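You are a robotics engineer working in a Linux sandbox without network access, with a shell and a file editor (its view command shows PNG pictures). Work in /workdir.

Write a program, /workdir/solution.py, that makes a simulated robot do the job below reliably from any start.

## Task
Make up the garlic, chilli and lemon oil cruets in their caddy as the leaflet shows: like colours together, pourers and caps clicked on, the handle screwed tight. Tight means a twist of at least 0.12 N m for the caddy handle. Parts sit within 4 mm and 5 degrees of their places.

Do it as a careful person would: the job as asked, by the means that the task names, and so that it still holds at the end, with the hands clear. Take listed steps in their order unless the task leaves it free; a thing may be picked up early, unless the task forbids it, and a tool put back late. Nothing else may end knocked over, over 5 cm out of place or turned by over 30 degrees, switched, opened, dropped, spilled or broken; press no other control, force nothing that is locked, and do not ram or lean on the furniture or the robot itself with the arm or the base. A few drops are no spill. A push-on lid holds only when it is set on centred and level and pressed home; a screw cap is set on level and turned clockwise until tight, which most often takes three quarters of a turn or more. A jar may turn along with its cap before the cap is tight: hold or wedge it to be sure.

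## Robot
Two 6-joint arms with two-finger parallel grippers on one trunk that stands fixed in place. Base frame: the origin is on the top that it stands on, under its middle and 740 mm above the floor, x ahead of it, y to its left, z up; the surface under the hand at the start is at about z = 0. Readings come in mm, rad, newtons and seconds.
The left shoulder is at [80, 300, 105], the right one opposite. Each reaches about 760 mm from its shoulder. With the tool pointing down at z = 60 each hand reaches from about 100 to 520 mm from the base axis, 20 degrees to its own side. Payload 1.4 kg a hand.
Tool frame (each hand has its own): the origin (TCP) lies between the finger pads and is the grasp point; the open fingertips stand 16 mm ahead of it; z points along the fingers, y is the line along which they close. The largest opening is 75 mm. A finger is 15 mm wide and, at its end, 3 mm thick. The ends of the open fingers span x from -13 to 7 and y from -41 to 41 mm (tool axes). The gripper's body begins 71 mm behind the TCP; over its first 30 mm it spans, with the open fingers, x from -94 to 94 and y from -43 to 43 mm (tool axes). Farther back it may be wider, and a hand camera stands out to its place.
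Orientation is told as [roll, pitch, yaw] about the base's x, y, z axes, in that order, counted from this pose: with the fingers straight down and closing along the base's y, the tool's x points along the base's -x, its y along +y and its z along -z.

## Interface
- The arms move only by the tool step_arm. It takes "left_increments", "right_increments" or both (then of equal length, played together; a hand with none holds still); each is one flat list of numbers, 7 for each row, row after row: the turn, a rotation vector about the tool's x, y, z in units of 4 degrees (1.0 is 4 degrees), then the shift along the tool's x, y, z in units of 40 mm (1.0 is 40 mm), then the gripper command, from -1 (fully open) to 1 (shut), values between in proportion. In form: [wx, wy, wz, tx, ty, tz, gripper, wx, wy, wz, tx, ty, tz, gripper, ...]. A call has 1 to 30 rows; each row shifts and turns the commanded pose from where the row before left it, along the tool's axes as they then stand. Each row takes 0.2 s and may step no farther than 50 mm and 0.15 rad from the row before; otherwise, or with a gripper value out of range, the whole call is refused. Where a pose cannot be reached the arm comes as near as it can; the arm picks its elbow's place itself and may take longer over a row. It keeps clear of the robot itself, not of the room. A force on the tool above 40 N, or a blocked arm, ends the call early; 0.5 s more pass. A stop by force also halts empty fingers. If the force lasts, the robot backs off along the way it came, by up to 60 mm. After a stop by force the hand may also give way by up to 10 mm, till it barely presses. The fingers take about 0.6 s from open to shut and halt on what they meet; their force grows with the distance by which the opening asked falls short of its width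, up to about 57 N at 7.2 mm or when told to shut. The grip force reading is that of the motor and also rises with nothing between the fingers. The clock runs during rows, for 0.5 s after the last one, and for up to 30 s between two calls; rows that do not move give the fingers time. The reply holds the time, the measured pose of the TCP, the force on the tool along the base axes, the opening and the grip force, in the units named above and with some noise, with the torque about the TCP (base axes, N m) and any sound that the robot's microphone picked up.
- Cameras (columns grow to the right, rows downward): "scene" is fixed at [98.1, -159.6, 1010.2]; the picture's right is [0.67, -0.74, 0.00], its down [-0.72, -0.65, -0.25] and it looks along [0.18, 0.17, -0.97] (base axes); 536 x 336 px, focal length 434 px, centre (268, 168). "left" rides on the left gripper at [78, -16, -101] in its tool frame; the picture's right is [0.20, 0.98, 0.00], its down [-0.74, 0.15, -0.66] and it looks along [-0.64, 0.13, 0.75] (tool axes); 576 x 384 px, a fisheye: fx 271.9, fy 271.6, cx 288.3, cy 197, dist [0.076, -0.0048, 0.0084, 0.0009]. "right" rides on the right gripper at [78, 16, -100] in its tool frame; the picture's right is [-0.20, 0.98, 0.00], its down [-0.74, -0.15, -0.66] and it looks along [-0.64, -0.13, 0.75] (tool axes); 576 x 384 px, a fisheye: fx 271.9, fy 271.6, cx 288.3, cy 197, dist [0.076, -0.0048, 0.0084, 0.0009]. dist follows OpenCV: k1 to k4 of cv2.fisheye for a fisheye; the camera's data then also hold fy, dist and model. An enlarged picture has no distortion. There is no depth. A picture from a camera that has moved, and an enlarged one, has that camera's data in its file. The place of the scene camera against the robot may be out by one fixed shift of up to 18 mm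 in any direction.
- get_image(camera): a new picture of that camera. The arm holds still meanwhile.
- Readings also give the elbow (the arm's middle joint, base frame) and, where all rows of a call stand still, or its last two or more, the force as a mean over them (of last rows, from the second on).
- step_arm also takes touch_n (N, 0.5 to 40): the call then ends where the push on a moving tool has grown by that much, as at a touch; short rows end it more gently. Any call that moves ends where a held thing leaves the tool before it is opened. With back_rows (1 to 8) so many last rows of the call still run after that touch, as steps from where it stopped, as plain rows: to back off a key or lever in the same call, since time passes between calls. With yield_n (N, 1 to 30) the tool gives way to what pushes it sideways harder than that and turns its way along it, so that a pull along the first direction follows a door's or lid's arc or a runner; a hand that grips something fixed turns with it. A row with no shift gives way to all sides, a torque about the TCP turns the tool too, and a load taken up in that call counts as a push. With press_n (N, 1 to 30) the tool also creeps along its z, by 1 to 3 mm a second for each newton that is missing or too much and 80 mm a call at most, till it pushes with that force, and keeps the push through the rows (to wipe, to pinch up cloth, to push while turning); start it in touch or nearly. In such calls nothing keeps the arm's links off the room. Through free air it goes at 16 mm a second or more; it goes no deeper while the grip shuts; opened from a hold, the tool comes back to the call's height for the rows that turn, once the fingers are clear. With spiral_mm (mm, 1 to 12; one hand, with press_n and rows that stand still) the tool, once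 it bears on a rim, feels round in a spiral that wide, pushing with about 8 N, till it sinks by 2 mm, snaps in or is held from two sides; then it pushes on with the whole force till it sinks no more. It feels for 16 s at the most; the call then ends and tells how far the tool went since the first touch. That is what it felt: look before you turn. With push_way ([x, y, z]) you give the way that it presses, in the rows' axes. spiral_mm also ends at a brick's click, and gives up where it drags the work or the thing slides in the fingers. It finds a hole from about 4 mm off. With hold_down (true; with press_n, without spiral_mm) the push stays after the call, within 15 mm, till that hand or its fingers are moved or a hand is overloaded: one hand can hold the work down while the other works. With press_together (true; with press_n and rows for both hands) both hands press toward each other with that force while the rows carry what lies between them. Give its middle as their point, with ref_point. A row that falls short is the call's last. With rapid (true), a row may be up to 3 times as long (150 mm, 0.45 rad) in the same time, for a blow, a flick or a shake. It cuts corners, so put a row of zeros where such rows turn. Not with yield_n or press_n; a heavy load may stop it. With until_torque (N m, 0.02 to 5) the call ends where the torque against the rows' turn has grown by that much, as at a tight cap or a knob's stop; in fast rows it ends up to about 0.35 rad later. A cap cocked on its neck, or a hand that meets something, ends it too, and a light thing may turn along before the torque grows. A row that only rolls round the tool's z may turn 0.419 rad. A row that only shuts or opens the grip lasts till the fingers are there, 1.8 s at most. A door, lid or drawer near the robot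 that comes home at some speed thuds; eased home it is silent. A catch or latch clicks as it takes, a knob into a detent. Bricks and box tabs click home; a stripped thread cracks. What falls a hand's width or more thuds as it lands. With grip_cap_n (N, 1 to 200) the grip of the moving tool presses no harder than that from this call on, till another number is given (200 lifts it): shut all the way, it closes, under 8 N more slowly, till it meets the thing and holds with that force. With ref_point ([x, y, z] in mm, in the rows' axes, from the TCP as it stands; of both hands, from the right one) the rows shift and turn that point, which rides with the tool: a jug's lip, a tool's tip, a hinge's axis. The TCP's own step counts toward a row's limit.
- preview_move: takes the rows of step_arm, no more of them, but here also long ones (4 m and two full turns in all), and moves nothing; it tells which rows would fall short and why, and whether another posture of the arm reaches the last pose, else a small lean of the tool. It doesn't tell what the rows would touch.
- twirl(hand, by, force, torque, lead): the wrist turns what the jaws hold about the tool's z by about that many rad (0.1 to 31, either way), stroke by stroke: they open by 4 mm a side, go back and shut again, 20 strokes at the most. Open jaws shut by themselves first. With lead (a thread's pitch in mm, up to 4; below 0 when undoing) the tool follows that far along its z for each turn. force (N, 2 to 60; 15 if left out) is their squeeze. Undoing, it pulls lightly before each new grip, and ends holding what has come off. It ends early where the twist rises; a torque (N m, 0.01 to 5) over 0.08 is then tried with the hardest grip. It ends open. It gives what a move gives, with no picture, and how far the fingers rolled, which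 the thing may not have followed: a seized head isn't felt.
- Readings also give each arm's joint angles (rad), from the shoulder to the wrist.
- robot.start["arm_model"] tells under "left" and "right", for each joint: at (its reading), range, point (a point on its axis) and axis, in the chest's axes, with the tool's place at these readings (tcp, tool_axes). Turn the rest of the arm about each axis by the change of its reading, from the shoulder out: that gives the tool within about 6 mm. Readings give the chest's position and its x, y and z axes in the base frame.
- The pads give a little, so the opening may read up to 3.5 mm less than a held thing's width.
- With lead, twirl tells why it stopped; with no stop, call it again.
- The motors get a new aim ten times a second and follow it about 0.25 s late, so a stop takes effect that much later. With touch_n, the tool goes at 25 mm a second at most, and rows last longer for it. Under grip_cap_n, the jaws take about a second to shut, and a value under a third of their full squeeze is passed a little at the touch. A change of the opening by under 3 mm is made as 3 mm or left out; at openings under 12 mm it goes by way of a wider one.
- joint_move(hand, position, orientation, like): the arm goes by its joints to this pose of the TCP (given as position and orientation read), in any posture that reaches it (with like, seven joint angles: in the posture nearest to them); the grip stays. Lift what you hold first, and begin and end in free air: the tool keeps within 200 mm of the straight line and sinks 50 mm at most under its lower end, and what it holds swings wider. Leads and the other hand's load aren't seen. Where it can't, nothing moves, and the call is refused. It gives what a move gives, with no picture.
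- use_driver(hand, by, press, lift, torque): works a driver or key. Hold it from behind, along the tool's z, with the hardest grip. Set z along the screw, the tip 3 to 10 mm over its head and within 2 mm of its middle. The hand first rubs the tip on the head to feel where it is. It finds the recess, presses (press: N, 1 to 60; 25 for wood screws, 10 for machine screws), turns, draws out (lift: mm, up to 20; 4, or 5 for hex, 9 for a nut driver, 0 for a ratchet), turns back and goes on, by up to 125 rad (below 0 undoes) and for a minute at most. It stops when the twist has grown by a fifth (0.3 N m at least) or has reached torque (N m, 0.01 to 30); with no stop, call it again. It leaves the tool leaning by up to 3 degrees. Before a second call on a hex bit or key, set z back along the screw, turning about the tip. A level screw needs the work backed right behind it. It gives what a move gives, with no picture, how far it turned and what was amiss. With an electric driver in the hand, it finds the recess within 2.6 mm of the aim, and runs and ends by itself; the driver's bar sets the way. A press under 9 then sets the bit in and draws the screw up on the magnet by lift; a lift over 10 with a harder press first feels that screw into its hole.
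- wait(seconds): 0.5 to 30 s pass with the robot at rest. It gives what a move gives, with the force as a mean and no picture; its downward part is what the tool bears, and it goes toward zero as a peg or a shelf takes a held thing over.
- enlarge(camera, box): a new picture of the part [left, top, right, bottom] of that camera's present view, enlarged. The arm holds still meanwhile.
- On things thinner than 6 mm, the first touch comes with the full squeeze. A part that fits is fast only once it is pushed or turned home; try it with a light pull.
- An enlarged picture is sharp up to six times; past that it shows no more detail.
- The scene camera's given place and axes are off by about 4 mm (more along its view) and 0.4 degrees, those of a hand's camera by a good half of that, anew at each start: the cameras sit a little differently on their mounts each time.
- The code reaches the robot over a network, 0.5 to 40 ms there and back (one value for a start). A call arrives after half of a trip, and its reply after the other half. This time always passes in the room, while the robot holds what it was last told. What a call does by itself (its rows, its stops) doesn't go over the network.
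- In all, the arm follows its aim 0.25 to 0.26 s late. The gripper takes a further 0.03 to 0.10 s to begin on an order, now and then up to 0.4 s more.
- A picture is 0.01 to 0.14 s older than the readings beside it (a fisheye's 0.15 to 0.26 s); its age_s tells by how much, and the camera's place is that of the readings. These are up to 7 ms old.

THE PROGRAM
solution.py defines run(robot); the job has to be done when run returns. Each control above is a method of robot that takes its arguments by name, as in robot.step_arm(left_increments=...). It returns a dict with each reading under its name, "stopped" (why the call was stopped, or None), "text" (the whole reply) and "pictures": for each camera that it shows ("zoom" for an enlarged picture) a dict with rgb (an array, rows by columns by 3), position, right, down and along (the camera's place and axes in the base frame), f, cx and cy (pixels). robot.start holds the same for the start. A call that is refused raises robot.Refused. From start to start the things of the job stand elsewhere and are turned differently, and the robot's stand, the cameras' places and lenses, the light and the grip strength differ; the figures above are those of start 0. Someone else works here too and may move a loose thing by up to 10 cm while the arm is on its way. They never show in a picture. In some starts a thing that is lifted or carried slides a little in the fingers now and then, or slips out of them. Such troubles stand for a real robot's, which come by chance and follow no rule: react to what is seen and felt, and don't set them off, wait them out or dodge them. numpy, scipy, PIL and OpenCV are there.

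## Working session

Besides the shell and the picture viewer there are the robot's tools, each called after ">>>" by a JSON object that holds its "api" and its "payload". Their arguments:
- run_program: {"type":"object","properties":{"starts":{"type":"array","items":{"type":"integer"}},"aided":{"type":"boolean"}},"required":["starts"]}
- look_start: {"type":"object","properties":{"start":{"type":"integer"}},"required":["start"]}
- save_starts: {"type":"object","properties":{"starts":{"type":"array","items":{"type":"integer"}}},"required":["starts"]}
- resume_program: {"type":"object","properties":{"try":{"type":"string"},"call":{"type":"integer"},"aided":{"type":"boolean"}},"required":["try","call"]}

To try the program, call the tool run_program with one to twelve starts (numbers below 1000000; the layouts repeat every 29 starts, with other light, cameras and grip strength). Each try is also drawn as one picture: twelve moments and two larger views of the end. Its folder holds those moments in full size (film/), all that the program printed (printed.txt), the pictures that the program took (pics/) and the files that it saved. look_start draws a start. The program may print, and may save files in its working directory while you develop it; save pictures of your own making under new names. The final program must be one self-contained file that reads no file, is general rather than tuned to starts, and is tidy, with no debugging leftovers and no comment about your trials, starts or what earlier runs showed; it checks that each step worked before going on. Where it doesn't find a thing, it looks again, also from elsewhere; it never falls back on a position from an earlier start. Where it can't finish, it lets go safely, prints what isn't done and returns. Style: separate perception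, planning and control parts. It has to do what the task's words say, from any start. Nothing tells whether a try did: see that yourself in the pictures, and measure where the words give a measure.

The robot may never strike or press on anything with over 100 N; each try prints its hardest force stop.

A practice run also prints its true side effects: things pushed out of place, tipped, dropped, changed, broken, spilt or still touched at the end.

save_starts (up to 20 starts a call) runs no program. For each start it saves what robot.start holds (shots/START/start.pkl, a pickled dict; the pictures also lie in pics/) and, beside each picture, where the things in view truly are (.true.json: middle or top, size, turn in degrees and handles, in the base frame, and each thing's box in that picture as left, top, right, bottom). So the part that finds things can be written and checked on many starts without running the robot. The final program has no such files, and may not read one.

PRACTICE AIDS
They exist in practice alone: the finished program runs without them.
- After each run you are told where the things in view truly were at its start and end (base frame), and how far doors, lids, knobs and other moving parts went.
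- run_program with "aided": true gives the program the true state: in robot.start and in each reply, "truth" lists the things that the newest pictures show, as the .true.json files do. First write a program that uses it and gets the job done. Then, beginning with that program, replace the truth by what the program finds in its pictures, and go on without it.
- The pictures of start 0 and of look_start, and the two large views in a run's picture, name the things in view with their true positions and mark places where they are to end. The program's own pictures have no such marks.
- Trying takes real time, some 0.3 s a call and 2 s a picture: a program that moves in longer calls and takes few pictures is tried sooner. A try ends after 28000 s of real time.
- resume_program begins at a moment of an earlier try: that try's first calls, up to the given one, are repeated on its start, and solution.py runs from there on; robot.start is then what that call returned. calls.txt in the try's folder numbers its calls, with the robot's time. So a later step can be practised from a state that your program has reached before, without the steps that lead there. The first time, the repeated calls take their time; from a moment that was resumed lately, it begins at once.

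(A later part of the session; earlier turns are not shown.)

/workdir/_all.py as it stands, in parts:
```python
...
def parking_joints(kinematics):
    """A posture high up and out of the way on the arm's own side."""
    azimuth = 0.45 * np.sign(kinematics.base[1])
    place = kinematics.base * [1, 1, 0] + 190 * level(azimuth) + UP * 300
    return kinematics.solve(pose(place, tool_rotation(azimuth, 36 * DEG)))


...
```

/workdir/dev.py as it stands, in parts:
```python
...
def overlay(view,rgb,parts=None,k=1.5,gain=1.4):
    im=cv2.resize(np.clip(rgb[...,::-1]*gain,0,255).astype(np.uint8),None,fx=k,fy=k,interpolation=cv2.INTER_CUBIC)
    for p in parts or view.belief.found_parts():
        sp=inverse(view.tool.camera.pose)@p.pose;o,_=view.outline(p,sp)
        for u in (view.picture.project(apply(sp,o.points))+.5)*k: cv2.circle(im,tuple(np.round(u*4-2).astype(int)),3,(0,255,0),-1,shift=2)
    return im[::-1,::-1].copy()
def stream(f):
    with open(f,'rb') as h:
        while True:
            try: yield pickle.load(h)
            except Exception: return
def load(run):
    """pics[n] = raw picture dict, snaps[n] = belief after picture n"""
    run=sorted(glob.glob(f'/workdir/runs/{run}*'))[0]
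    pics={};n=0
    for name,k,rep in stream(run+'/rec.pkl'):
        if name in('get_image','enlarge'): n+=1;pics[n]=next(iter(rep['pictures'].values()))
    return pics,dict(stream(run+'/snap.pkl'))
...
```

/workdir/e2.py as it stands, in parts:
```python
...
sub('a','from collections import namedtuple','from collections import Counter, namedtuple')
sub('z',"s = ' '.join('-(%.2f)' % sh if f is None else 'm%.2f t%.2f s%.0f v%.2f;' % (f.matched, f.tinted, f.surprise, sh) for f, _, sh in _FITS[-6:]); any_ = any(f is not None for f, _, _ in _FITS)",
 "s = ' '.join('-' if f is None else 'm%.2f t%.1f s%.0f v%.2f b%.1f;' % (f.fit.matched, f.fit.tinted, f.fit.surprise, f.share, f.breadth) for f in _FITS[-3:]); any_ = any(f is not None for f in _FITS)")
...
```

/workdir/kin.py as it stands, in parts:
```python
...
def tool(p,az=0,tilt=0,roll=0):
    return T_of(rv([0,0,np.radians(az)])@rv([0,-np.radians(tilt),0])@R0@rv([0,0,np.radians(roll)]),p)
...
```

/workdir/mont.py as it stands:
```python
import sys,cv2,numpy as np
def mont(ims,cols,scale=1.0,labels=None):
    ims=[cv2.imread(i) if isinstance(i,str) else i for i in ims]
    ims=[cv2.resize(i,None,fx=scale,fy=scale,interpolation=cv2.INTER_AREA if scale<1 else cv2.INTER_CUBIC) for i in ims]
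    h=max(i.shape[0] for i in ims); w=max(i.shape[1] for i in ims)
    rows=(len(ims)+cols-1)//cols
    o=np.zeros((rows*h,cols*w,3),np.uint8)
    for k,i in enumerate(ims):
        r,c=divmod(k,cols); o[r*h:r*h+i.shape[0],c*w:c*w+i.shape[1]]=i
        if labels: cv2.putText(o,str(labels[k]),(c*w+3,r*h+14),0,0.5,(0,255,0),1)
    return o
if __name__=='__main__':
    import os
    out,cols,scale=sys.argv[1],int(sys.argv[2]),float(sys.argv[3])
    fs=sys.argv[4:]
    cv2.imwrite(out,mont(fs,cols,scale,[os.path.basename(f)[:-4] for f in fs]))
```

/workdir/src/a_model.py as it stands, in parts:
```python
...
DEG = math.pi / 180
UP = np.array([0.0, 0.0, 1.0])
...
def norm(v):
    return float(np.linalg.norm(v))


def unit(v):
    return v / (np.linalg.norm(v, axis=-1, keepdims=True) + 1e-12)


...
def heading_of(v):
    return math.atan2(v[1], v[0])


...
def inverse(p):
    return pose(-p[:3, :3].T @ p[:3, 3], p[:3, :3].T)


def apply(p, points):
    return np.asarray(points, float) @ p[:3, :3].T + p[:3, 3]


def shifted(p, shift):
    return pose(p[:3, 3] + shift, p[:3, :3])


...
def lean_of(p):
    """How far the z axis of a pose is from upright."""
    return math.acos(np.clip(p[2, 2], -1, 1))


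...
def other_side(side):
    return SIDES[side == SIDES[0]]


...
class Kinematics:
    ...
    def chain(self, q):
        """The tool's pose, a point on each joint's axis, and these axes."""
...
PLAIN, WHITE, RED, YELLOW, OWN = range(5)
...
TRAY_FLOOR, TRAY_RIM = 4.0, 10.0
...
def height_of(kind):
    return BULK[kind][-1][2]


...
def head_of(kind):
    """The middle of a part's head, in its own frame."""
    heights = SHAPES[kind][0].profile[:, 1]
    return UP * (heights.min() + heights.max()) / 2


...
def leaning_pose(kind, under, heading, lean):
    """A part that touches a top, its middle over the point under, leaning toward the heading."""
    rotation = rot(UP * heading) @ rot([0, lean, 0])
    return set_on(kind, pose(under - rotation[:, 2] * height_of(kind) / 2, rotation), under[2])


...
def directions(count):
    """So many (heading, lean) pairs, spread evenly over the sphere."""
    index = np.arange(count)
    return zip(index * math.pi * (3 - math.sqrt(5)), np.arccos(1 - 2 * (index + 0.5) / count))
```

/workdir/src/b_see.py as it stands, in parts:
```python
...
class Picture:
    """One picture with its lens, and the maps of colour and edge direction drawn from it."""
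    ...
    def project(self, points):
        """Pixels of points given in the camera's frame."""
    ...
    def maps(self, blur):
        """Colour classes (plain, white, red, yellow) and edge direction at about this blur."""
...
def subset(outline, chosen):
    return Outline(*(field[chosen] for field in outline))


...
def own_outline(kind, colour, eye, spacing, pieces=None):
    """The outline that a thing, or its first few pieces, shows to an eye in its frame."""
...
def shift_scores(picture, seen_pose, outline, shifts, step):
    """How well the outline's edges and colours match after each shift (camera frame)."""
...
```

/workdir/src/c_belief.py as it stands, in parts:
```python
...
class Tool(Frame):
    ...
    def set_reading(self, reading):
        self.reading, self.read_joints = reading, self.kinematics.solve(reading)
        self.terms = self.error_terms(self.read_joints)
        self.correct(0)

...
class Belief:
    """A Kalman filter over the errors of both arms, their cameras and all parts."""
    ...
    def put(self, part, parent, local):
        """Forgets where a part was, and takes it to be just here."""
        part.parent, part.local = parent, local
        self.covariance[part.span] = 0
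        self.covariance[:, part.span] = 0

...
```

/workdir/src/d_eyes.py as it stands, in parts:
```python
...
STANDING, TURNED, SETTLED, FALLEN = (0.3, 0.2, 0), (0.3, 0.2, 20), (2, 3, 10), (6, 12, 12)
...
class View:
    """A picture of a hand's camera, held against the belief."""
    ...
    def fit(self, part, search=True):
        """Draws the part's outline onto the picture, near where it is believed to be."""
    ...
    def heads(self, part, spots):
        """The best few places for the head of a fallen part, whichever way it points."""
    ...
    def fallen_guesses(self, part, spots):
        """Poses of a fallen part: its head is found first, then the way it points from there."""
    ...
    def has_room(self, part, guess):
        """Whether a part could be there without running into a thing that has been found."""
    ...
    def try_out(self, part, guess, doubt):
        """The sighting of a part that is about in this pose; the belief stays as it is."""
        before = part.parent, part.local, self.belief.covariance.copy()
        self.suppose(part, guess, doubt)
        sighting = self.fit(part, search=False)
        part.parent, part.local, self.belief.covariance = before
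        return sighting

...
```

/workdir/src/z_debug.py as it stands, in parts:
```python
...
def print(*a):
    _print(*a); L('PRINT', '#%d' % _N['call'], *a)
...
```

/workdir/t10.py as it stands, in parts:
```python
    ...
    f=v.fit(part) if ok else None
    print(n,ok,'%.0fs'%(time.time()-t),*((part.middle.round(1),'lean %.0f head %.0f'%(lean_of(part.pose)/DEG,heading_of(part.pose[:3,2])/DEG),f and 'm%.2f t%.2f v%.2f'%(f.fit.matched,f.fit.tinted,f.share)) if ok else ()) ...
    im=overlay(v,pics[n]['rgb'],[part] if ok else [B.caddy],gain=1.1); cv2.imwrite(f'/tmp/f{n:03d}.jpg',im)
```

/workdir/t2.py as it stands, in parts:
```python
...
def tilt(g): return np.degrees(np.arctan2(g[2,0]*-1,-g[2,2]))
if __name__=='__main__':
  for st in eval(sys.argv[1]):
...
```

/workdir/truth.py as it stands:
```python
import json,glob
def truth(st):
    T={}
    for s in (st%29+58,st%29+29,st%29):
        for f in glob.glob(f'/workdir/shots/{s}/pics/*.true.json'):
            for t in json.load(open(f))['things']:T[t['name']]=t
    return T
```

```bash
cd /workdir && cat src/g_job.py
```

```text
# ======================================================================
# The job
# ======================================================================

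class Unfinished(Exception):
    """The job cannot go on."""


def around(where, radius, heights):
    """Points that frame an upright stretch of a thing with this pose."""
    ring = [radius * level(k * math.pi / 4) for k in range(8)]
    return apply(where, [point + UP * z for point in ring for z in heights])


def around_part(part):
    return around(part.pose, width_of(part.kind) / 2 + 6, (0, height_of(part.kind)))


class Job:
    ORDER = ("cruet", "infuser", "pourer", "cap", "handle")
    NEIGHBOURS = {"caddy": (), "cruet": ("cruet", "handle"), "handle": ("cruet",),
                  "infuser": ("infuser", "pourer"), "pourer": ("infuser", "pourer"),
                  "cap": ("cap", "pourer")}
    TRIES = 12

    def __init__(self, robot):
        self.robot, self.belief = robot, Belief(robot.start)
        self.planner = Planner(self.belief)
        self.arms = {side: Arm(robot, self.belief, side) for side in SIDES}
        self.parked = set()
        self.sightings = {part: 0 for part in self.belief.parts.values()}
        self.finger_looks = {side: 0 for side in SIDES}
        self.rests = None
        self.misfits = 0
        self.screwed = 0.0

    def parts_of(self, *kinds):
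        return [part for kind in kinds for part in self.belief.parts.values() if part.kind == kind]

    # ---- getting about

    def room(self, side, without=()):
        room = Room(self.belief, side, without)
        tops = [part.top for part in self.parts_of("caddy", *self.ORDER) if not part.located]
        if tops:
            room.cover_unknown(max(tops) + 4)
        return room

    def travel(self, arm, joints, opening=None):
        """Takes the arm to a posture along a free path."""
        route = self.room(arm.side).path(joints, max(opening or 0, arm.tool.opening))
        if route is None:
            raise Setback(f"the {arm.side} arm has no free path")
        self.parked.discard(arm.side)
        arm.follow(route, opening)

    def travel_to(self, arm, tool, opening=None):
        joints, _ = self.room(arm.side).joints(tool)
        if joints is None:
            raise Setback("a pose is out of reach")
        self.travel(arm, joints, opening)

    def park(self, arm):
        if arm.side not in self.parked:
            self.travel(arm, parking_joints(arm.tool.kinematics))
            self.parked.add(arm.side)

    def use(self, side):
        """The arm of this side, once the other one is out of the way."""
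        self.park(self.arms[other_side(side)])
        return self.arms[side]

    def rise(self, arm):
        """Lifts a hand straight up from where it starts, tilting it as far as the wrist needs."""
        room, start, route = self.room(arm.side), arm.tool.pose, []
        outward = level(heading_of(start[:3, 3] - room.kinematics.base))
        for height in (170, 215, 275):
            higher = shifted(start, UP * (height - start[2, 3]))
            for tilt in np.arange(0, 61, 3) * DEG:
                joints, margin = room.joints(
                    turned(higher, np.cross(outward, UP) * tilt, higher[:3, 3]))
                if margin > 4 * DEG:
                    route.append(joints)
                    break
        arm.follow(route)

    # ---- looking

    def take_in(self, view, parts=None):
        """Follows the parts (or all, the vivid ones first) in a view; gives the verdict on each."""
        if parts is None:
            parts = self.parts_of("caddy", "pourer", "infuser", "cruet", "cap", "handle", "tray")
            parts.sort(key=lambda part: part.colour <= WHITE and part.kind != "caddy")
        verdicts = {}
        for part in parts:
            verdicts[part] = view.follow(part) if part.located else HIDDEN
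            self.sightings[part] += verdicts[part] == SEEN
            part.known |= self.sightings[part] >= 2
        return verdicts

    def likely_place(self, part):
        if part.known:
            return part.middle * [1, 1, 0]
        near = [other.middle for other in self.parts_of(*self.NEIGHBOURS[part.kind]) if other.found]
        return np.mean(near, axis=0) * [1, 1, 0] if near else None

    def chances(self, part, points):
        """How likely a part that is not found is to be at each point."""
        place = self.likely_place(part)
        if place is None:
            return np.exp(-0.5 * (((points - [300, 50, 20]) / [90, 300, 1]) ** 2).sum(axis=1))
        return np.exp(-0.5 * (np.linalg.norm(points - place, axis=1) / 90) ** 2) + 0.01

    def search(self, parts):
        """Looks from more and more places till each part has been seen twice."""
        x, y = np.meshgrid(*(np.arange(a, b, 40) for a, b in WORK_AREA.T))
        points = np.column_stack([x.ravel(), y.ravel(), np.full(x.size, 20.0)])
        unseen = {part: np.ones(len(points)) for part in parts}
        for _ in range(20):
            wanted = [part for part in parts if not part.found or self.sightings[part] < 2]
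            if not wanted:
                return
            goals, weights = [points], [np.zeros(len(points))]
            for part in wanted:
                if part.found:
                    goals.append(apply(part.pose, [0 * UP, UP * height_of(part.kind)]))
                    weights.append([0.5, 0.5])
                else:
                    chances = self.chances(part, points) * unseen[part]
                    weights[0] += chances / chances.sum()
            view = self.look_out(np.vstack(goals), np.concatenate(weights))
            self.take_stock(view, wanted)
            worth = self.planner.sight_worth(view.tool, view.tool.pose, points, 400)
            for part in parts:
                unseen[part] *= 1 - 0.85 * worth
        lost = [part.name for part in parts if not part.found]
        if lost:
            raise Unfinished("not found: " + ", ".join(lost))

    def look_out(self, points, weights=None, sides=SIDES, like=None):
        """A view, by an empty hand, from where most of the weighted points are in sight."""
        weights = np.ones(len(points)) if weights is None else weights
        rooms = [self.room(side) for side in sides
                 if self.belief.held_by(self.belief.tools[side]) is None]
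        for room, joints in itertools.islice(self.planner.view(rooms, points, weights, like), 12):
            try:
                arm = self.use(room.tool.side)
                self.travel(arm, joints, MAX_OPENING)
            except Setback:
                continue
            view = arm.look()
            if self.finger_looks[arm.side] < 3:
                self.finger_looks[arm.side] += view.follow_fingers()
            return view
        raise Unfinished("there is no place to look from")

    def get_bearings(self, arm, tool, part):
        """Looks about from postures like that of a tool pose, till the arm is sure enough in it."""
        joints = arm.tool.kinematics.solve(tool)
        marks = np.array([other.middle for other in self.belief.found_parts()
                          if other.colour > WHITE or other.kind == "caddy"])
        weights = 1 / (100 + np.linalg.norm(marks - part.middle, axis=1)) ** 2
        for _ in range(4):
            if self.belief.doubt_of_reach(arm.tool, joints, part) > 3:
                self.take_in(self.look_out(marks, weights, [arm.side], joints))

    def take_stock(self, view, wanted):
        """Follows all that has been found, and looks for those of the wanted that have not."""
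        for part, verdict in self.take_in(view).items():
            if verdict == MISSING and part in wanted and self.sightings[part] < 2:
                part.found = False
        for part in wanted:
            if not part.found and self.find(view, part):
                self.sightings[part] = 1

    def find(self, view, part):
        place = self.likely_place(part)
        if place is None:
            return part.kind != "handle" and view.find(part, np.zeros(3), 900)
        return view.find(part, place, 330)

    def lose(self, part, why):
        """Notes that a part is no longer where it was believed to be."""
        if part.parent is not None:
            self.belief.attach(part, None)
        part.found = part.seated = False
        self.sightings[part] = 0
        raise Setback(f"the {part.name} {why}")

    def survey(self):
        for arm in self.arms.values():
            picture = Picture(self.robot.start["pictures"][arm.side], arm.wood)
            self.finger_looks[arm.side] += View(self.belief, arm.tool, picture).follow_fingers()
        for arm in self.arms.values():
            self.rise(arm)
        self.search(self.parts_of("caddy", "pourer", "infuser", "cruet", "cap", "handle"))
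        self.belief.place_trays()

    # ---- picking up

    def reach_for(self, part):
        """Brings the open fingers of the best hand round a part, looking on the way."""
        if part.parent is None and not (part.upright and part.kind in ("infuser", "handle")):
            self.belief.rest_on_floor(part)
        plan = self.planner.next_pick(part)
        if plan is None:
            raise Unfinished(f"there is no way to take the {part.name}")
        arm, self.rests = self.use(plan.side), plan.rests
        if plan.rests is None:
            self.get_bearings(arm, plan.end, self.belief.caddy)
        self.get_bearings(arm, part.pose @ plan.grasp, part)
        self.travel_to(arm, shifted(part.pose @ plan.grasp, UP * plan.rise), plan.opening)
        self.take_in(arm.look())
        above = arm.tool.pose
        try:
            for rise in (20, 0):
                self.look_at_pick(arm, part, plan)
                goal = shifted(part.pose @ plan.grasp, UP * rise)
                arm.settle(shifted(goal, UP * (arm.tool.pose[2, 3] - goal[2, 3])), within=2.0)
                arm.slide(goal, **({} if rise else {"touch_n": 12}))
                arm.settle(goal, within=2.0 if rise else 0.6)
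            self.look_at_pick(arm, part, plan)
            arm.settle(part.pose @ plan.grasp, within=0.6)
        except Setback:
            self.belief.doubt_arm(arm.tool)
            arm.lift(above[2, 3] - arm.tool.pose[2, 3])
            raise
        return arm

    def look_at_pick(self, arm, part, plan):
        focus = around_part(part)
        if part.kind == "handle":
            focus = around(part.pose, 20, (120, height_of(part.kind)))
        view = arm.look(focus)
        if self.take_in(view, [part, self.belief.tray])[part] != SEEN:
            self.lose(part, "is not where it was")
        if not part.upright and view.way_round(part) < -0.03:
            view.adopt(part, turned(part.pose, UP * math.pi, part.middle), 1.0)
            raise Setback(f"the {part.name} lies the other way round")
        if not self.planner.still_fits(part, plan):
            raise Setback(f"the {part.name} needs another grasp")

    def close_on(self, arm, part):
        width = HANDLING[part.kind].width
        opening = arm.set_opening(width - 9)
        if not -4.5 < opening - width < 1.5:
            arm.set_opening(max(opening, width) + 12)
            arm.lift(40)
            raise Setback(f"the fingers did not close on the {part.name}")

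    def pick(self, part):
        arm = self.reach_for(part)
        self.close_on(arm, part)
        self.belief.grasp(part, arm.tool)
        self.misfits = 0
        arm.lift(30)
        self.check_hold(part)

    def check_hold(self, part):
        if part.held and part.parent.opening < HANDLING[part.kind].width - 6:
            self.lose(part, "slipped out of the fingers")

    # ---- putting down

    def carry(self, part):
        """Takes a held part to its seat, or to the rest that its pick was planned for."""
        arm, handling = self.use(part.parent.side), HANDLING[part.kind]
        if self.rests is None and self.is_over_seat(part):
            arm.slide(self.goal_over_seat(part, handling.clear + HOVER))
        else:
            placing = self.placing(arm, part)
            self.travel_to(arm, placing.way[-1])
            self.check_hold(part)
            self.take_in(arm.look())
            if self.rests is not None:
                return self.set_down(arm, part, placing.way[0] @ part.local)
        return self.mount_handle(arm, part) if part.kind == "handle" else self.insert(arm, part)

    def placing(self, arm, part):
        """The way to where the part is to go, or failing that to any free spot."""
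        room, grasp = self.room(arm.side), inverse(part.local)
        placing = self.planner.placing(room, part, grasp, self.rests)
        if placing is None:
            self.rests = self.planner.any_rests(part)
            placing = self.planner.placing(room, part, grasp, self.rests)
        if placing is None:
            raise Unfinished(f"there is no way to put the {part.name} down")
        return placing

    def set_down(self, arm, part, rest):
        arm.slide(shifted(rest @ inverse(part.local), UP * 6))
        arm.slide(rest @ inverse(part.local), step=8)
        arm.press(part.middle, 3)
        arm.set_opening(HANDLING[part.kind].width + 14)
        self.belief.let_go(part)
        arm.lift(45)
        if self.take_in(arm.look(around_part(part)), [part])[part] != SEEN:
            self.lose(part, "did not stay where it was put")

    # ---- putting in place

    def goal_over_seat(self, part, rise):
        """The tool's pose that holds the part upright, so high above its seat."""
        seat = self.belief.seat_pose(part) @ pose(UP * rise)
        return upright_like(part.pose, seat) @ inverse(part.local)

    def off_seat(self, part):
        """Where the part's foot is, from its seat."""
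        return apply(inverse(self.belief.seat_pose(part)), part.pose[:3, 3])

    def is_over_seat(self, part):
        return part.upright and norm(self.off_seat(part)[:2]) < 15

    def supports_of(self, part):
        """What the part will rest on, from the caddy up."""
        support = self.belief.seat_of(part)[0]
        return [support] if support.kind == "caddy" else [*self.supports_of(support), support]

    def look_at_fit(self, part, eye):
        """Sees, with the camera of the arm eye, where the held part and its seat are."""
        handling, supports = HANDLING[part.kind], self.supports_of(part)
        radius = width_of(part.kind) / 2 + 6
        focus = np.vstack([around(self.belief.seat_pose(part), max(radius, 28), handling.sight),
                           around(part.pose, radius, (0, min(100, height_of(part.kind))))])
        verdicts = self.take_in(eye.look(focus), [*supports, part])
        of_supports = [verdicts[support] for support in supports]
        if MISSING in of_supports and SEEN not in of_supports:
            self.lose(self.belief.caddy, "is not where it was")

    def watch(self, part, target, taken):
        """Turns the free hand's camera on a held part, from a new side; None if it cannot."""
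        arm = self.arms[other_side(part.parent.side)]
        room, sight = self.room(arm.side), self.room(arm.side, [part, self.belief.caddy])
        for joints in itertools.islice(self.planner.close_view(room, sight, target, taken), 6):
            try:
                self.travel(arm, joints, MAX_OPENING)
            except Setback:
                continue
            taken.append(unit(arm.tool.camera.pose[:3, 3] - target))
            self.take_in(arm.look())
            return arm
        return None

    def approach(self, arm, part):
        """Comes down to just above where the fit gets close, looking on the way.

        The free hand looks too where the holding hand sees too little, or after a misfit.
        """
        handling, taken = HANDLING[part.kind], []
        mouth = apply(self.belief.seat_pose(part), UP * handling.entry)
        for height, doubt in ((handling.clear + 7, 1.0), (handling.entry + 4, 0.65)):
            arm.settle(self.goal_over_seat(part, height), part.pose[:3, 3], 1.0)
            self.check_hold(part)
            self.belief.loosen(part, (0.15, 0.02, 0.15), (0.05, 0.3, 0.05), arm.tool.pose)
            for eye in (arm, self.arms[other_side(arm.side)])[:1 + bool(taken)]:
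                self.look_at_fit(part, eye)
            while len(taken) < 3 and (self.belief.doubt_of_fit(part) > doubt
                                      or len(taken) < self.misfits):
                eye = self.watch(part, mouth, taken)
                if eye is None:
                    break
                self.look_at_fit(part, eye)
        self.use(arm.side)
        arm.settle(self.goal_over_seat(part, handling.entry + 2), part.pose[:3, 3], 0.5)

    def lower(self, arm, part, to):
        """Lowers a part in small steps, keeping it centred, till it is there or rests."""
        entry, aim = HANDLING[part.kind].entry, self.off_seat(part)[2]
        while aim > to:
            aim = max(to, aim - (3.5 if aim > entry - 9 else 14))
            arm.slide(self.goal_over_seat(part, aim), step=8)
            before = self.off_seat(part)[2]
            if before > aim + 2.5:
                arm.press(part.middle, 6)
                aim = self.off_seat(part)[2]
                if aim > before - 1.5:
                    break
        if self.off_seat(part)[2] > 0.65 * entry:
            self.misfit(arm, part, "did not go in")

    def misfit(self, arm, part, why):
        """Notes that the part and its seat were not where they were believed to be."""
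        self.misfits += 1
        self.belief.doubt_arm(arm.tool)
        self.belief.loosen(part, (1, 0.1, 1), (0.2, 2, 0.2), arm.tool.pose)
        raise Setback(f"the {part.name} {why}")

    def insert(self, arm, part):
        push, clicks = HANDLING[part.kind].push, arm.clicks
        self.approach(arm, part)
        self.lower(arm, part, 0.5 if push else -2)
        if push and arm.clicks == clicks:
            arm.press(part.middle, push)
        if push and arm.clicks == clicks:
            self.misfit(arm, part, "did not click")
        self.belief.let_drift(arm.tool, 0.5)
        self.release(arm, part)
        self.confirm(arm, part)

    def release(self, arm, part, height=0.0):
        """Lets go of a part that is so high above its seat, and takes the hand away."""
        support, local = self.belief.seat_of(part)
        arm.set_opening(HANDLING[part.kind].width + 12)
        local = upright_like(inverse(support.pose) @ part.pose, shifted(local, UP * height))
        self.belief.put(part, support, local)
        loose = 0.8 if part.kind in ("cruet", "infuser") else 0.2
        self.belief.loosen(part, (loose, loose, 2 * loose), (loose, loose, 0))
        arm.lift(25)

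    def confirm(self, arm, part):
        """Checks by eye that a part sits in its place, from other sides too if need be."""
        handling, parts = HANDLING[part.kind], [*self.supports_of(part), part]
        focus = around(part.pose, 35, (min(handling.sight), height_of(part.kind)))
        verdict = self.take_in(arm.look(focus), parts)[part]
        for _ in range(3):
            if verdict != SEEN:
                verdict = self.take_in(self.look_out(focus), parts)[part]
        if verdict != SEEN:
            self.lose(part, "is not seen in its place")
        if not handling.push and (norm(self.off_seat(part)) > 4 or lean_of(part.pose) > 5 * DEG):
            raise Setback(f"the {part.name} does not sit right")
        part.seated = True

    # ---- the handle

    def mount_handle(self, arm, part):
        """Brings the handle in between the cruets and starts it on the stud's thread."""
        if not self.is_over_seat(part):
            self.watch(part, apply(part.pose, UP * 10), [])
            self.use(arm.side)
            arm.slide(self.goal_over_seat(part, HANDLING[part.kind].clear + HOVER), step=15)
        stud = apply(self.belief.caddy.pose, UP * STUD_TOP)
        back, forth = self.planner.stroke(self.room(arm.side), self.goal_over_seat(part, 10), stud)
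        arm.swing(stud, back)
        self.approach(arm, part)
        self.lower(arm, part, 1)
        arm.swing(part.middle, -back - forth, push=4)
        height = arm.tool.pose[2, 3]
        arm.lift(7)
        if arm.tool.pose[2, 3] > height + 3:
            self.misfit(arm, part, "has not caught its thread")
        arm.lift(-7)
        self.screwed = back + forth
        self.release(arm, part, THREAD_LENGTH)

    def tighten(self, part):
        """Screws the handle down, stroke by stroke, till it holds back hard."""
        arm, width = self.reach_for(part), HANDLING[part.kind].width
        knob = apply(part.pose, UP * 205)
        back, forth = self.planner.stroke(self.room(arm.side, [part]), arm.tool.pose, knob)
        start, begun = turned(arm.tool.pose, UP * back, knob), self.screwed
        turns_in_thread, free = THREAD_LENGTH / THREAD_PITCH, [0.0]

        def behind():
            return wrap(heading_of(start[:3, 1]) - heading_of(arm.tool.pose[:3, 1]))

        while self.screwed < 2 * math.pi * (turns_in_thread + 1):
            arm.swing(knob, behind())
            sunk = THREAD_PITCH * (self.screwed - begun) / (2 * math.pi)
            arm.settle(shifted(start, -UP * sunk), within=0.8)
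            self.close_on(arm, part)
            stopped = arm.swing(knob, -back - forth, until_torque=TIGHT_TWIST)
            self.screwed += behind()
            twist = arm.twist()
            if stopped or twist > np.median(free) + TIGHT_TWIST / 2:
                arm.swing(knob, -3 * DEG)
                if arm.twist(4) > np.median(free) + TIGHT_TWIST:
                    self.release(arm, part)
                    if self.screwed < 2 * math.pi * (turns_in_thread - 1):
                        raise Unfinished("the handle jams before it is down")
                    part.seated = True
                    return
            free.append(twist)
            arm.set_opening(width + 12)
        raise Unfinished("the handle does not get tight")

    # ---- the whole job

    def advance(self, part):
        """Takes the next step with a part, whatever state it is in."""
        self.check_hold(part)
        self.search([each for each in (*self.supports_of(part), part) if not each.found])
        if part.held:
            self.carry(part)
        elif part.kind == "handle" and part.parent is self.belief.caddy:
            self.tighten(part)
        else:
            self.pick(part)

    def make_up(self, part):
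        for _ in range(self.TRIES):
            if part.seated:
                return
            try:
                self.advance(part)
            except Setback as setback:
                print("Trying again:", setback)
        if not part.seated:
            raise Unfinished(f"the {part.name} will not go to its place")

    def inspect(self):
        """Looks the caddy over from several sides; tells whether nothing has left its place."""
        unseen, misses = self.parts_of("cruet", "pourer", "cap", "handle"), Counter()
        for _ in range(4):
            if unseen:
                verdicts = self.take_in(self.look_out(np.array([part.middle for part in unseen])))
                unseen = [part for part in unseen if verdicts[part] != SEEN]
                misses.update(part for part in unseen if verdicts[part] == MISSING)
        gone = [part for part in unseen if misses[part] >= 3]
        for part in gone:
            with suppress(Setback):
                self.lose(part, "has left its place")
        return not gone

    def run(self):
        self.survey()
        for _ in range(3):
            for part in self.parts_of(*self.ORDER):
                self.make_up(part)
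            if self.inspect():
                return
        raise Unfinished("parts do not stay in their places")

    def clear_hands(self):
        """Puts down whatever is still held, and takes both arms out of the way."""
        for arm in self.arms.values():
            part = self.belief.held_by(arm.tool)
            if part is not None:
                with suppress(Setback, Unfinished):
                    self.rests = self.planner.any_rests(part)
                    self.carry(part)
                arm.set_opening(min(MAX_OPENING, max(arm.asked, arm.tool.opening + 12)))
                if part.held:
                    self.belief.attach(part, None)
            with suppress(Setback):
                self.park(arm)


def run(robot):
    job = Job(robot)
    try:
        job.run()
    except (Unfinished, Setback) as why:
        left = [part.name for part in job.parts_of(*job.ORDER) if not part.seated]
        print(f"Stopped, since {why}. Not done:", ", ".join(left))
    job.clear_hands()
```

```bash
cd /workdir && cat > t11.py <<'EOF'
exec(open('dev.py').read())
def setup(run,name,n,cache={}):
    if run not in cache: cache[run]=load(run)+(next(stream(sorted(glob.glob(f'/workdir/runs/{run}*'))[0]+'/rec.pkl'))[2],)
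    pics,snaps,S=cache[run]
    s=snaps[n]; B=Belief(S); tool=B.tools[s['side']]
    tool.set_reading(s['tool']); tool.camera.local=inverse(tool.pose)@s['camera']; tool.opening=s['opening']; B.covariance*=1e-3
    o=B.tools[other_side(s['side'])]; o.set_reading(o.kinematics.chain(parking_joints(o.kinematics))[0])
    for p in B.parts.values():
        if p.name in s['parts'] and p.name!=name: B.put(p,None,s['parts'][p.name]); p.found=p.known=True
    part=next(p for p in B.parts.values() if p.name==name); part.known=part.disturbed=True
    return View(B,tool,Picture(pics[n],s['wood'])),part,pics[n]['rgb']
if __name__=='__main__':
    v,part,rgb=setup(sys.argv[1],sys.argv[2],int(sys.argv[3]))
    around=np.array(eval(sys.argv[4]),float)
    spots=v.spots(around,330); spots[:,2]=2
    t=time.time(); hs=v.heads(part,spots); print('heads',len(hs),time.time()-t)
    cam=v.tool.camera.pose
    im=overlay(v,rgb,gain=1.1)[::-1,::-1].copy()
    for r in hs:
        print(' ray hits z=20 at',cam[:3,3]+r*(20-cam[2,3])/r[2])
        u=v.picture.project((cam[:3,:3].T@r)[None]*100)[0]*1.5; cv2.circle(im,tuple(u.astype(int)),8,(255,0,0),2)
    cv2.imwrite('/tmp/a.jpg',im[::-1,::-1])
    t=time.time(); gs=v.fallen_guesses(part,spots); print(time.time()-t)
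    for sc,g in sorted(gs,key=lambda m:-m[0])[:12]:
        s=v.try_out(part,g,FALLEN)
        fp=s and cam@s.fit.pose
        print('%.2f'%sc,apply(g,UP*height_of(part.kind)/2).round(0),'lean %.0f head %.0f'%(lean_of(g)/DEG,heading_of(g[:3,2])/DEG),v.has_room(part,g),s and 'm%.2f t%.2f s%.0f v%.2f'%(s.fit.matched,s.fit.tinted,s.fit.surprise,s.share), s and (apply(fp,UP*height_of(part.kind)/2).round(0),round(lean_of(fp)/DEG),round(heading_of(fp[:3,2])/DEG)))
EOF
python3 t11.py 024_start22 "yellow infuser" 62 "[342,-402,0]"
```

```text
heads 4 1.867056131362915
 ray hits z=20 at [ 292.99 -384.51   20.  ]
 ray hits z=20 at [ 332.89 -366.98   20.  ]
 ray hits z=20 at [ 311.91 -372.98   20.  ]
 ray hits z=20 at [ 353.83 -367.4    20.  ]
5.475463628768921
0.55 [ 316. -391.   49.] lean 146 head 160 True m0.52 t0.65 s0 v1.00 (array([ 313., -387.,   49.]), 151, 159)
0.55 [ 314. -383.   50.] lean 152 head 180 True m0.50 t0.59 s0 v1.00 (array([ 311., -382.,   50.]), 156, 171)
0.54 [ 301. -359.   48.] lean 138 head -103 True m0.50 t0.67 s0 v1.00 (array([ 303., -360.,   48.]), 142, -105)
0.53 [ 294. -361.   50.] lean 142 head -83 True m0.50 t0.63 s0 v1.00 (array([ 293., -359.,   49.]), 144, -80)
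0.52 [ 305. -385.   52.] lean 164 head 167 True m0.48 t0.71 s0 v0.96 (array([ 307., -385.,   51.]), 166, 161)
0.52 [ 297. -379.   50.] lean 176 head -87 True m0.61 t0.68 s0 v0.91 (array([ 299., -380.,   50.]), 173, -84)
0.43 [ 370. -404.   21.] lean 93 head 114 True m0.47 t0.34 s1 v0.95 (array([ 371., -402.,   20.]), 82, 120)
0.42 [ 367. -404.   28.] lean 105 head 109 True m0.40 t0.61 s0 v0.98 (array([ 366., -403.,   28.]), 101, 109)
0.41 [ 315. -331.   20.] lean 87 head -64 False m0.45 t0.73 s0 v0.82 (array([ 317., -332.,   21.]), 93, -67)
0.41 [ 320. -329.   23.] lean 92 head -76 False m0.41 t0.58 s0 v0.90 (array([ 323., -328.,   23.]), 97, -77)
0.41 [ 356. -399.   32.] lean 108 head 129 True m0.35 t0.72 s0 v1.00 (array([ 357., -399.,   31.]), 114, 128)
0.40 [ 353. -325.   24.] lean 96 head -89 True m0.36 t0.48 s1 v0.93 (array([ 350., -325.,   24.]), 107, -83)
```

View /tmp/a.jpg

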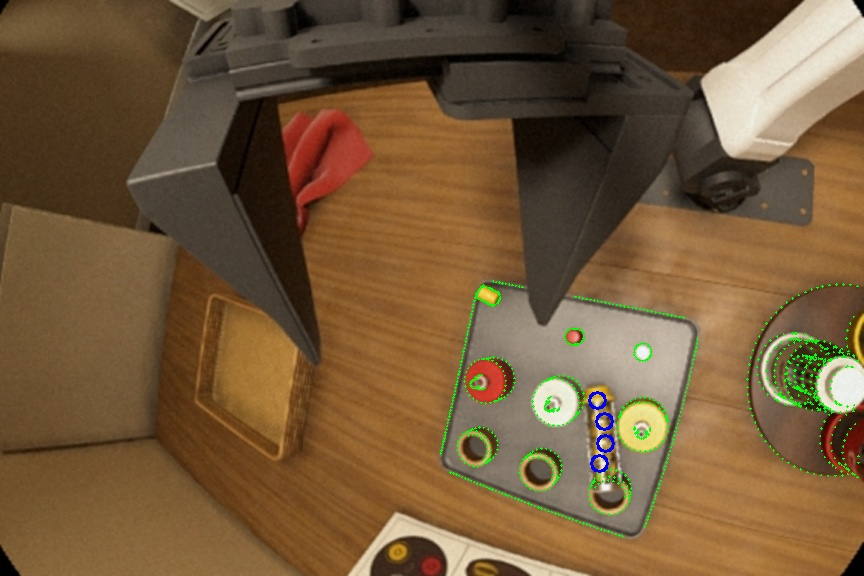

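```bash
cd /workdir && cat > t12.py <<'EOF'
exec(open('t11.py').read().split("if __name__")[0])
ims=[]
for n in (62,64,66,70):
    v,part,rgb=setup('024_start22','yellow infuser',n)
    cam=v.tool.camera.pose
    g=leaning_pose('infuser',np.array([332,-366,4.]),205*DEG,100*DEG); print(apply(g,UP*49.5))
    s=v.try_out(part,g,FALLEN); 
    if not s: continue
    fp=cam@s.fit.pose
    sp=inverse(cam)@g
    o=own_outline('infuser',YELLOW,inverse(sp)[:3,3],5)
    print(n,'m%.2f t%.2f s%.0f v%.2f'%(s.fit.matched,s.fit.tinted,s.fit.surprise,s.share),apply(fp,UP*49.5).round(0),round(lean_of(fp)/DEG),round(heading_of(fp[:3,2])/DEG),shift_scores(v.picture,s.fit.pose,o,np.zeros((1,3)),4))
    v.belief.put(part,None,fp)
    k=5; im=overlay(v,rgb,[part],k=k,gain=1.1)[::-1,::-1]; raw=cv2.resize(rgb[...,::-1],None,fx=k,fy=k,interpolation=cv2.INTER_CUBIC)
    u=(v.picture.project(apply(inverse(cam),[part.middle]))[0]*k).astype(int); u=np.clip(u,220,np.array(im.shape[1::-1])-220)
    ims.append(np.vstack([x[u[1]-220:u[1]+220,u[0]-180:u[0]+180][::-1,::-1] for x in (raw,im)]))
cv2.imwrite('/tmp/a.jpg',np.hstack(ims))
EOF
python3 t12.py
```

```text
[ 332.   -366.     28.41]
62 m0.45 t0.46 s0 v1.00 [ 335. -366.   28.] 101 -159 [0.09]
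[ 332.   -366.     28.41]
64 m0.52 t0.38 s0 v0.81 [ 337. -372.   28.] 100 -160 [0.17]
[ 332.   -366.     28.41]
66 m0.55 t0.00 s0 v0.36 [ 334. -366.   29.] 98 -161 [-0.06]
[ 332.   -366.     28.41]
```

View /tmp/a.jpg

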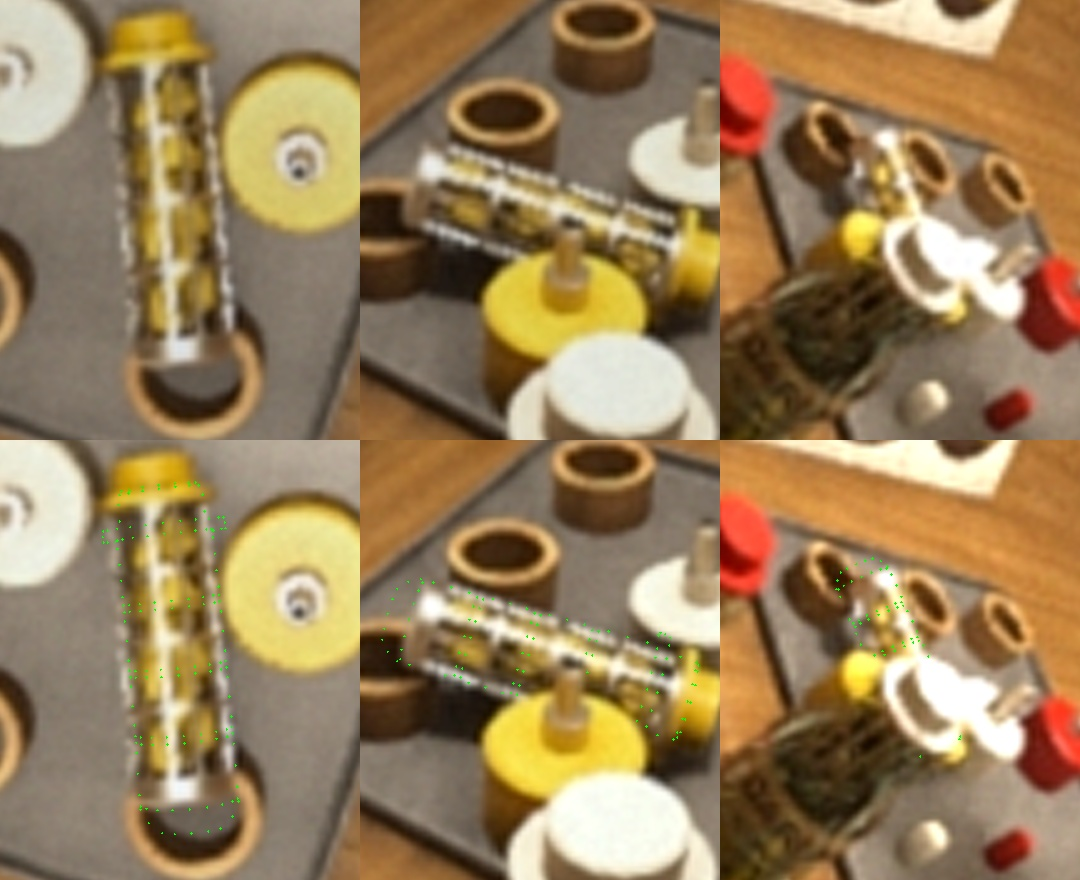

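```bash
cd /workdir && cat > t12.py <<'EOF'
exec(open('t11.py').read().split("if __name__")[0])
ims=[]
for n in (62,64,63,65):
    v,part,rgb=setup('024_start22','yellow infuser',n)
    cam=v.tool.camera.pose
    g=leaning_pose('infuser',np.array([326,-369,4.]),202*DEG,102*DEG); print(apply(g,[UP*49.5,UP*92]))
    s=v.try_out(part,g,FALLEN); 
    if not s: continue
    fp=cam@s.fit.pose
    sp=inverse(cam)@g
    o=own_outline('infuser',YELLOW,inverse(sp)[:3,3],5)
    print(n,'m%.2f t%.2f s%.0f v%.2f'%(s.fit.matched,s.fit.tinted,s.fit.surprise,s.share),apply(fp,UP*49.5).round(0),round(lean_of(fp)/DEG),round(heading_of(fp[:3,2])/DEG),shift_scores(v.picture,s.fit.pose,o,np.zeros((1,3)),4))
    v.belief.put(part,None,fp)
    k=5; im=overlay(v,rgb,[part],k=k,gain=1.1)[::-1,::-1]; raw=cv2.resize((v.picture.maps(1.4)[0][...,1:]*255).astype(np.uint8),None,fx=k,fy=k,interpolation=cv2.INTER_CUBIC)
    u=(v.picture.project(apply(inverse(cam),[part.middle]))[0]*k).astype(int); u=np.clip(u,220,np.array(im.shape[1::-1])-220)
    ims.append(np.vstack([x[u[1]-220:u[1]+220,u[0]-180:u[0]+180][::-1,::-1] for x in (raw,im)]))
cv2.imwrite('/tmp/a.jpg',np.hstack(ims))
EOF
python3 t12.py; grep -n "infuser" runs/024_start22/log.txt | tail -5 | cut -c1-200; python3 - <<'EOF'
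import pickle
last=None
with open('/workdir/runs/024_start22/rec.pkl','rb') as f:
    while True:
        try: n,k,r=pickle.load(f)
        except Exception: break
        for t in r.get('truth') or []:
            if isinstance(t,dict) and t['name']=='lemon infuser': last=t
print(last)
EOF
```

```text
[[ 326.   -369.     29.61]
 [ 287.46 -384.57   20.78]]
62 m0.72 t0.77 s0 v0.98 [ 327. -369.   29.] 108 -158 [0.44]
[[ 326.   -369.     29.61]
 [ 287.46 -384.57   20.78]]
64 m0.64 t0.86 s0 v0.91 [ 327. -369.   31.] 106 -156 [0.49]
[[ 326.   -369.     29.61]
 [ 287.46 -384.57   20.78]]
63 m0.68 t0.80 s0 v0.99 [ 327. -369.   29.] 103 -159 [0.43]
[[ 326.   -369.     29.61]
 [ 287.46 -384.57   20.78]]
65 m0.74 t0.84 s0 v0.77 [ 327. -370.   29.] 103 -160 [0.43]
773:     red infuser seen m0.69 t0.8 s1 v0.76 b0.4; m0.71 t0.8 s0 v0.76 b2.4; d [-0.16 -0.27 -0.12] at [ 278.1 -135.2   93.6] lean 0.4 true [ 280. -132.   94.] 0
777:     white infuser seen m0.68 t1.6 s0 v1.00 b0.2; m0.69 t1.6 s0 v1.00 b2.6; d [0.   0.01 0.05] at [ 228.3 -210.    94. ] lean 0.6 true [ 232. -207.   94.] 0
781:    FIND yellow infuser False m0.29 t0.4 s0 v0.50 b0.0; m0.39 t0.8 s0 v0.45 b0.0; m0.54 t0.6 s0 v0.56 b0.0; 
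791:    FIND yellow infuser False m0.29 t0.5 s0 v1.00 b0.0; m0.38 t0.7 s0 v0.55 b0.0; m0.49 t0.9 s0 v0.43 b0.0; 
795:PRINT #291 Stopped, since not found: yellow infuser. Not done: yellow infuser, white pourer, red pourer, yellow pourer, white cap, red cap, yellow cap, handle
{'name': 'lemon infuser', 'centre': [332.0, -366.0, 31.0], 'size': [36.0, 36.0, 99.0], 'yaw': -89.0, 'tilt': 104, 'foot_top_z': [-5.0, 66.0]}
```

View /tmp/a.jpg

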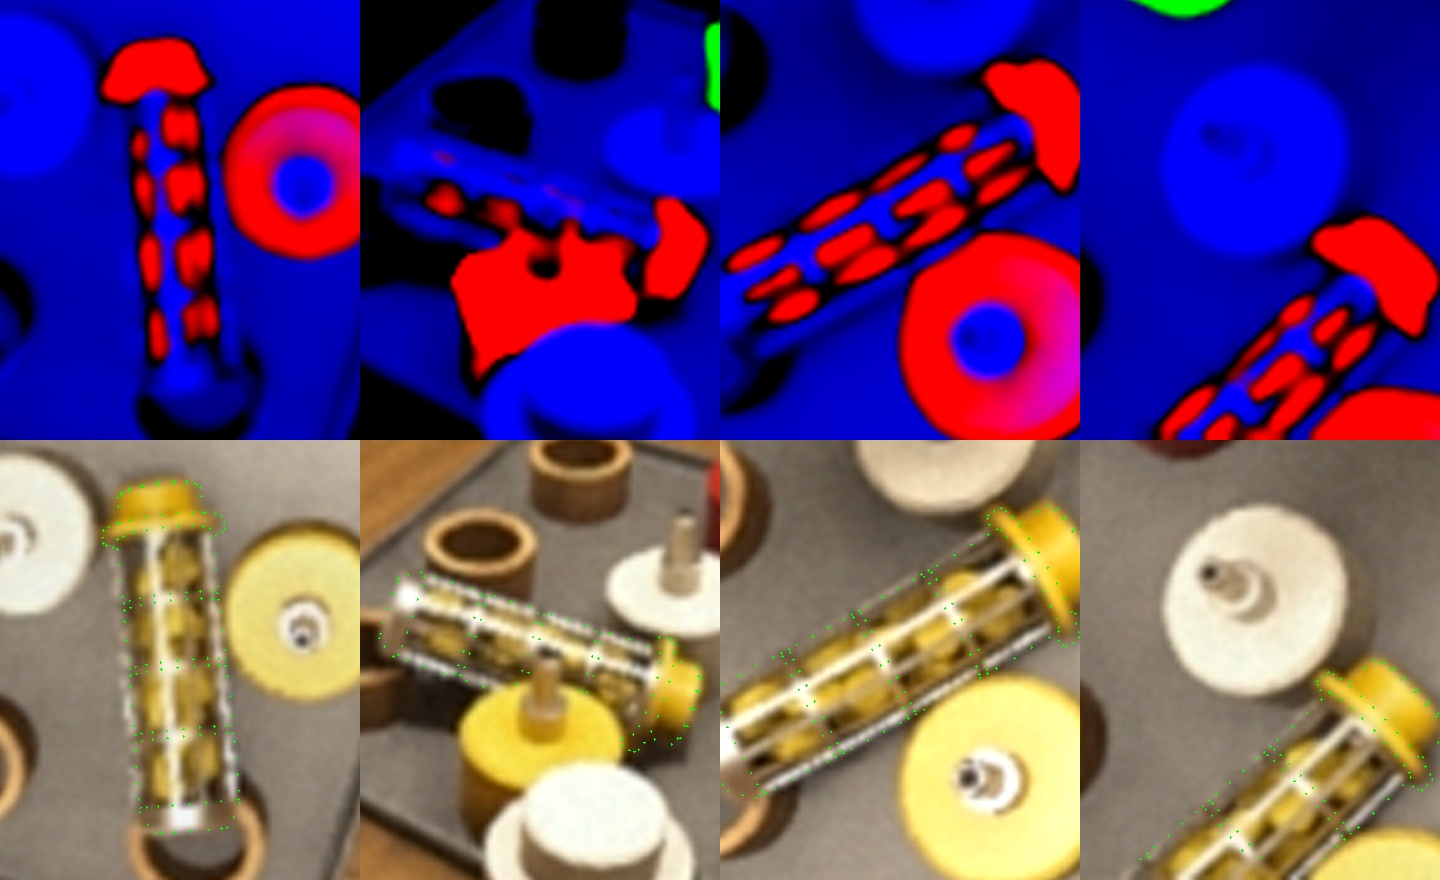

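```bash
cd /workdir && cat > t13.py <<'EOF'
exec(open('t11.py').read().split("if __name__")[0])
true=leaning_pose('infuser',np.array([327,-369,4.]),202*DEG,104*DEG)
nudges = np.array(list(itertools.product((-3, 0, 3), (-3, 0, 3), (0,))))
for n in range(61,73):
    v,part,rgb=setup('024_start22','yellow infuser',n); kind='infuser'
    camera=v.tool.camera.pose
    spots=v.spots(np.array([342,-402,0.]),330); spots[:,2]=2
    hs=v.heads(part,spots); tr=unit(apply(true,head_of(kind))-camera[:3,3])
    e=[norm(r-tr)*norm(apply(true,head_of(kind))-camera[:3,3]) for r in hs]
    print(n,'head errs',np.round(e,0),end=' ')
    if not e or min(e)>8: print(); continue
    ray=hs[int(np.argmin(e))]; rows=[]
    for heading, lean in directions(325):
        guess = leaning_pose(kind, UP * TRAY_FLOOR / 2, heading, lean)
        head = apply(guess, head_of(kind))
        guess = shifted(guess, camera[:3, 3] + ray * (head - camera[:3, 3])[2] / ray[2] - head)
        sp = inverse(camera) @ guess
        o = own_outline(kind, part.colour, inverse(sp)[:3, 3], 5)
        a=shift_scores(v.picture, sp, o, nudges, 4)
        sil=subset(o,o.outward.any(axis=1)); sil=sil._replace(trust=np.ones(len(sil.trust)))
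        b=shift_scores(v.picture, sp, sil, nudges, 4)
        b2=shift_scores(v.picture, sp, sil, nudges, 2)
        ax=unit(sp[:3,3]); ext=math.sqrt(1-(ax@sp[:3,2])**2)*99+30
        rows.append((math.acos(np.clip(guess[:3,2]@true[:3,2],-1,1))/DEG,a.max(),b.max(),b2.max(),a.max()*ext**.5,b.max()*ext**.5,b2.max()*ext**.5))
    rows=np.array(rows)
    print([ (int(np.argmax(rows[np.argsort(-rows[:,k]),0]<12))) for k in range(1,7)])
EOF
python3 t13.py
```

```text
61 head errs [122.] 
62 head errs [ 4. 46. 25. 64.] [34, 1, 0, 23, 0, 0]
63 head errs [ 4. 34. 45. 65.] [18, 3, 1, 7, 1, 0]
64 head errs [  3. 164. 180.  52.] [28, 9, 8, 18, 5, 4]
65 head errs [  4.  32. 140. 186.] [9, 3, 0, 3, 0, 0]
66 head errs [212. 210. 151.  52.] 
67 head errs [ 4. 49. 34.] [22, 2, 1, 14, 1, 1]
68 head errs [] 
69 head errs [208. 233. 230. 254.] 
70 head errs [] 
71 head errs [259.  83. 243. 221.] 
72 head errs [276. 268. 303. 297.] 
```

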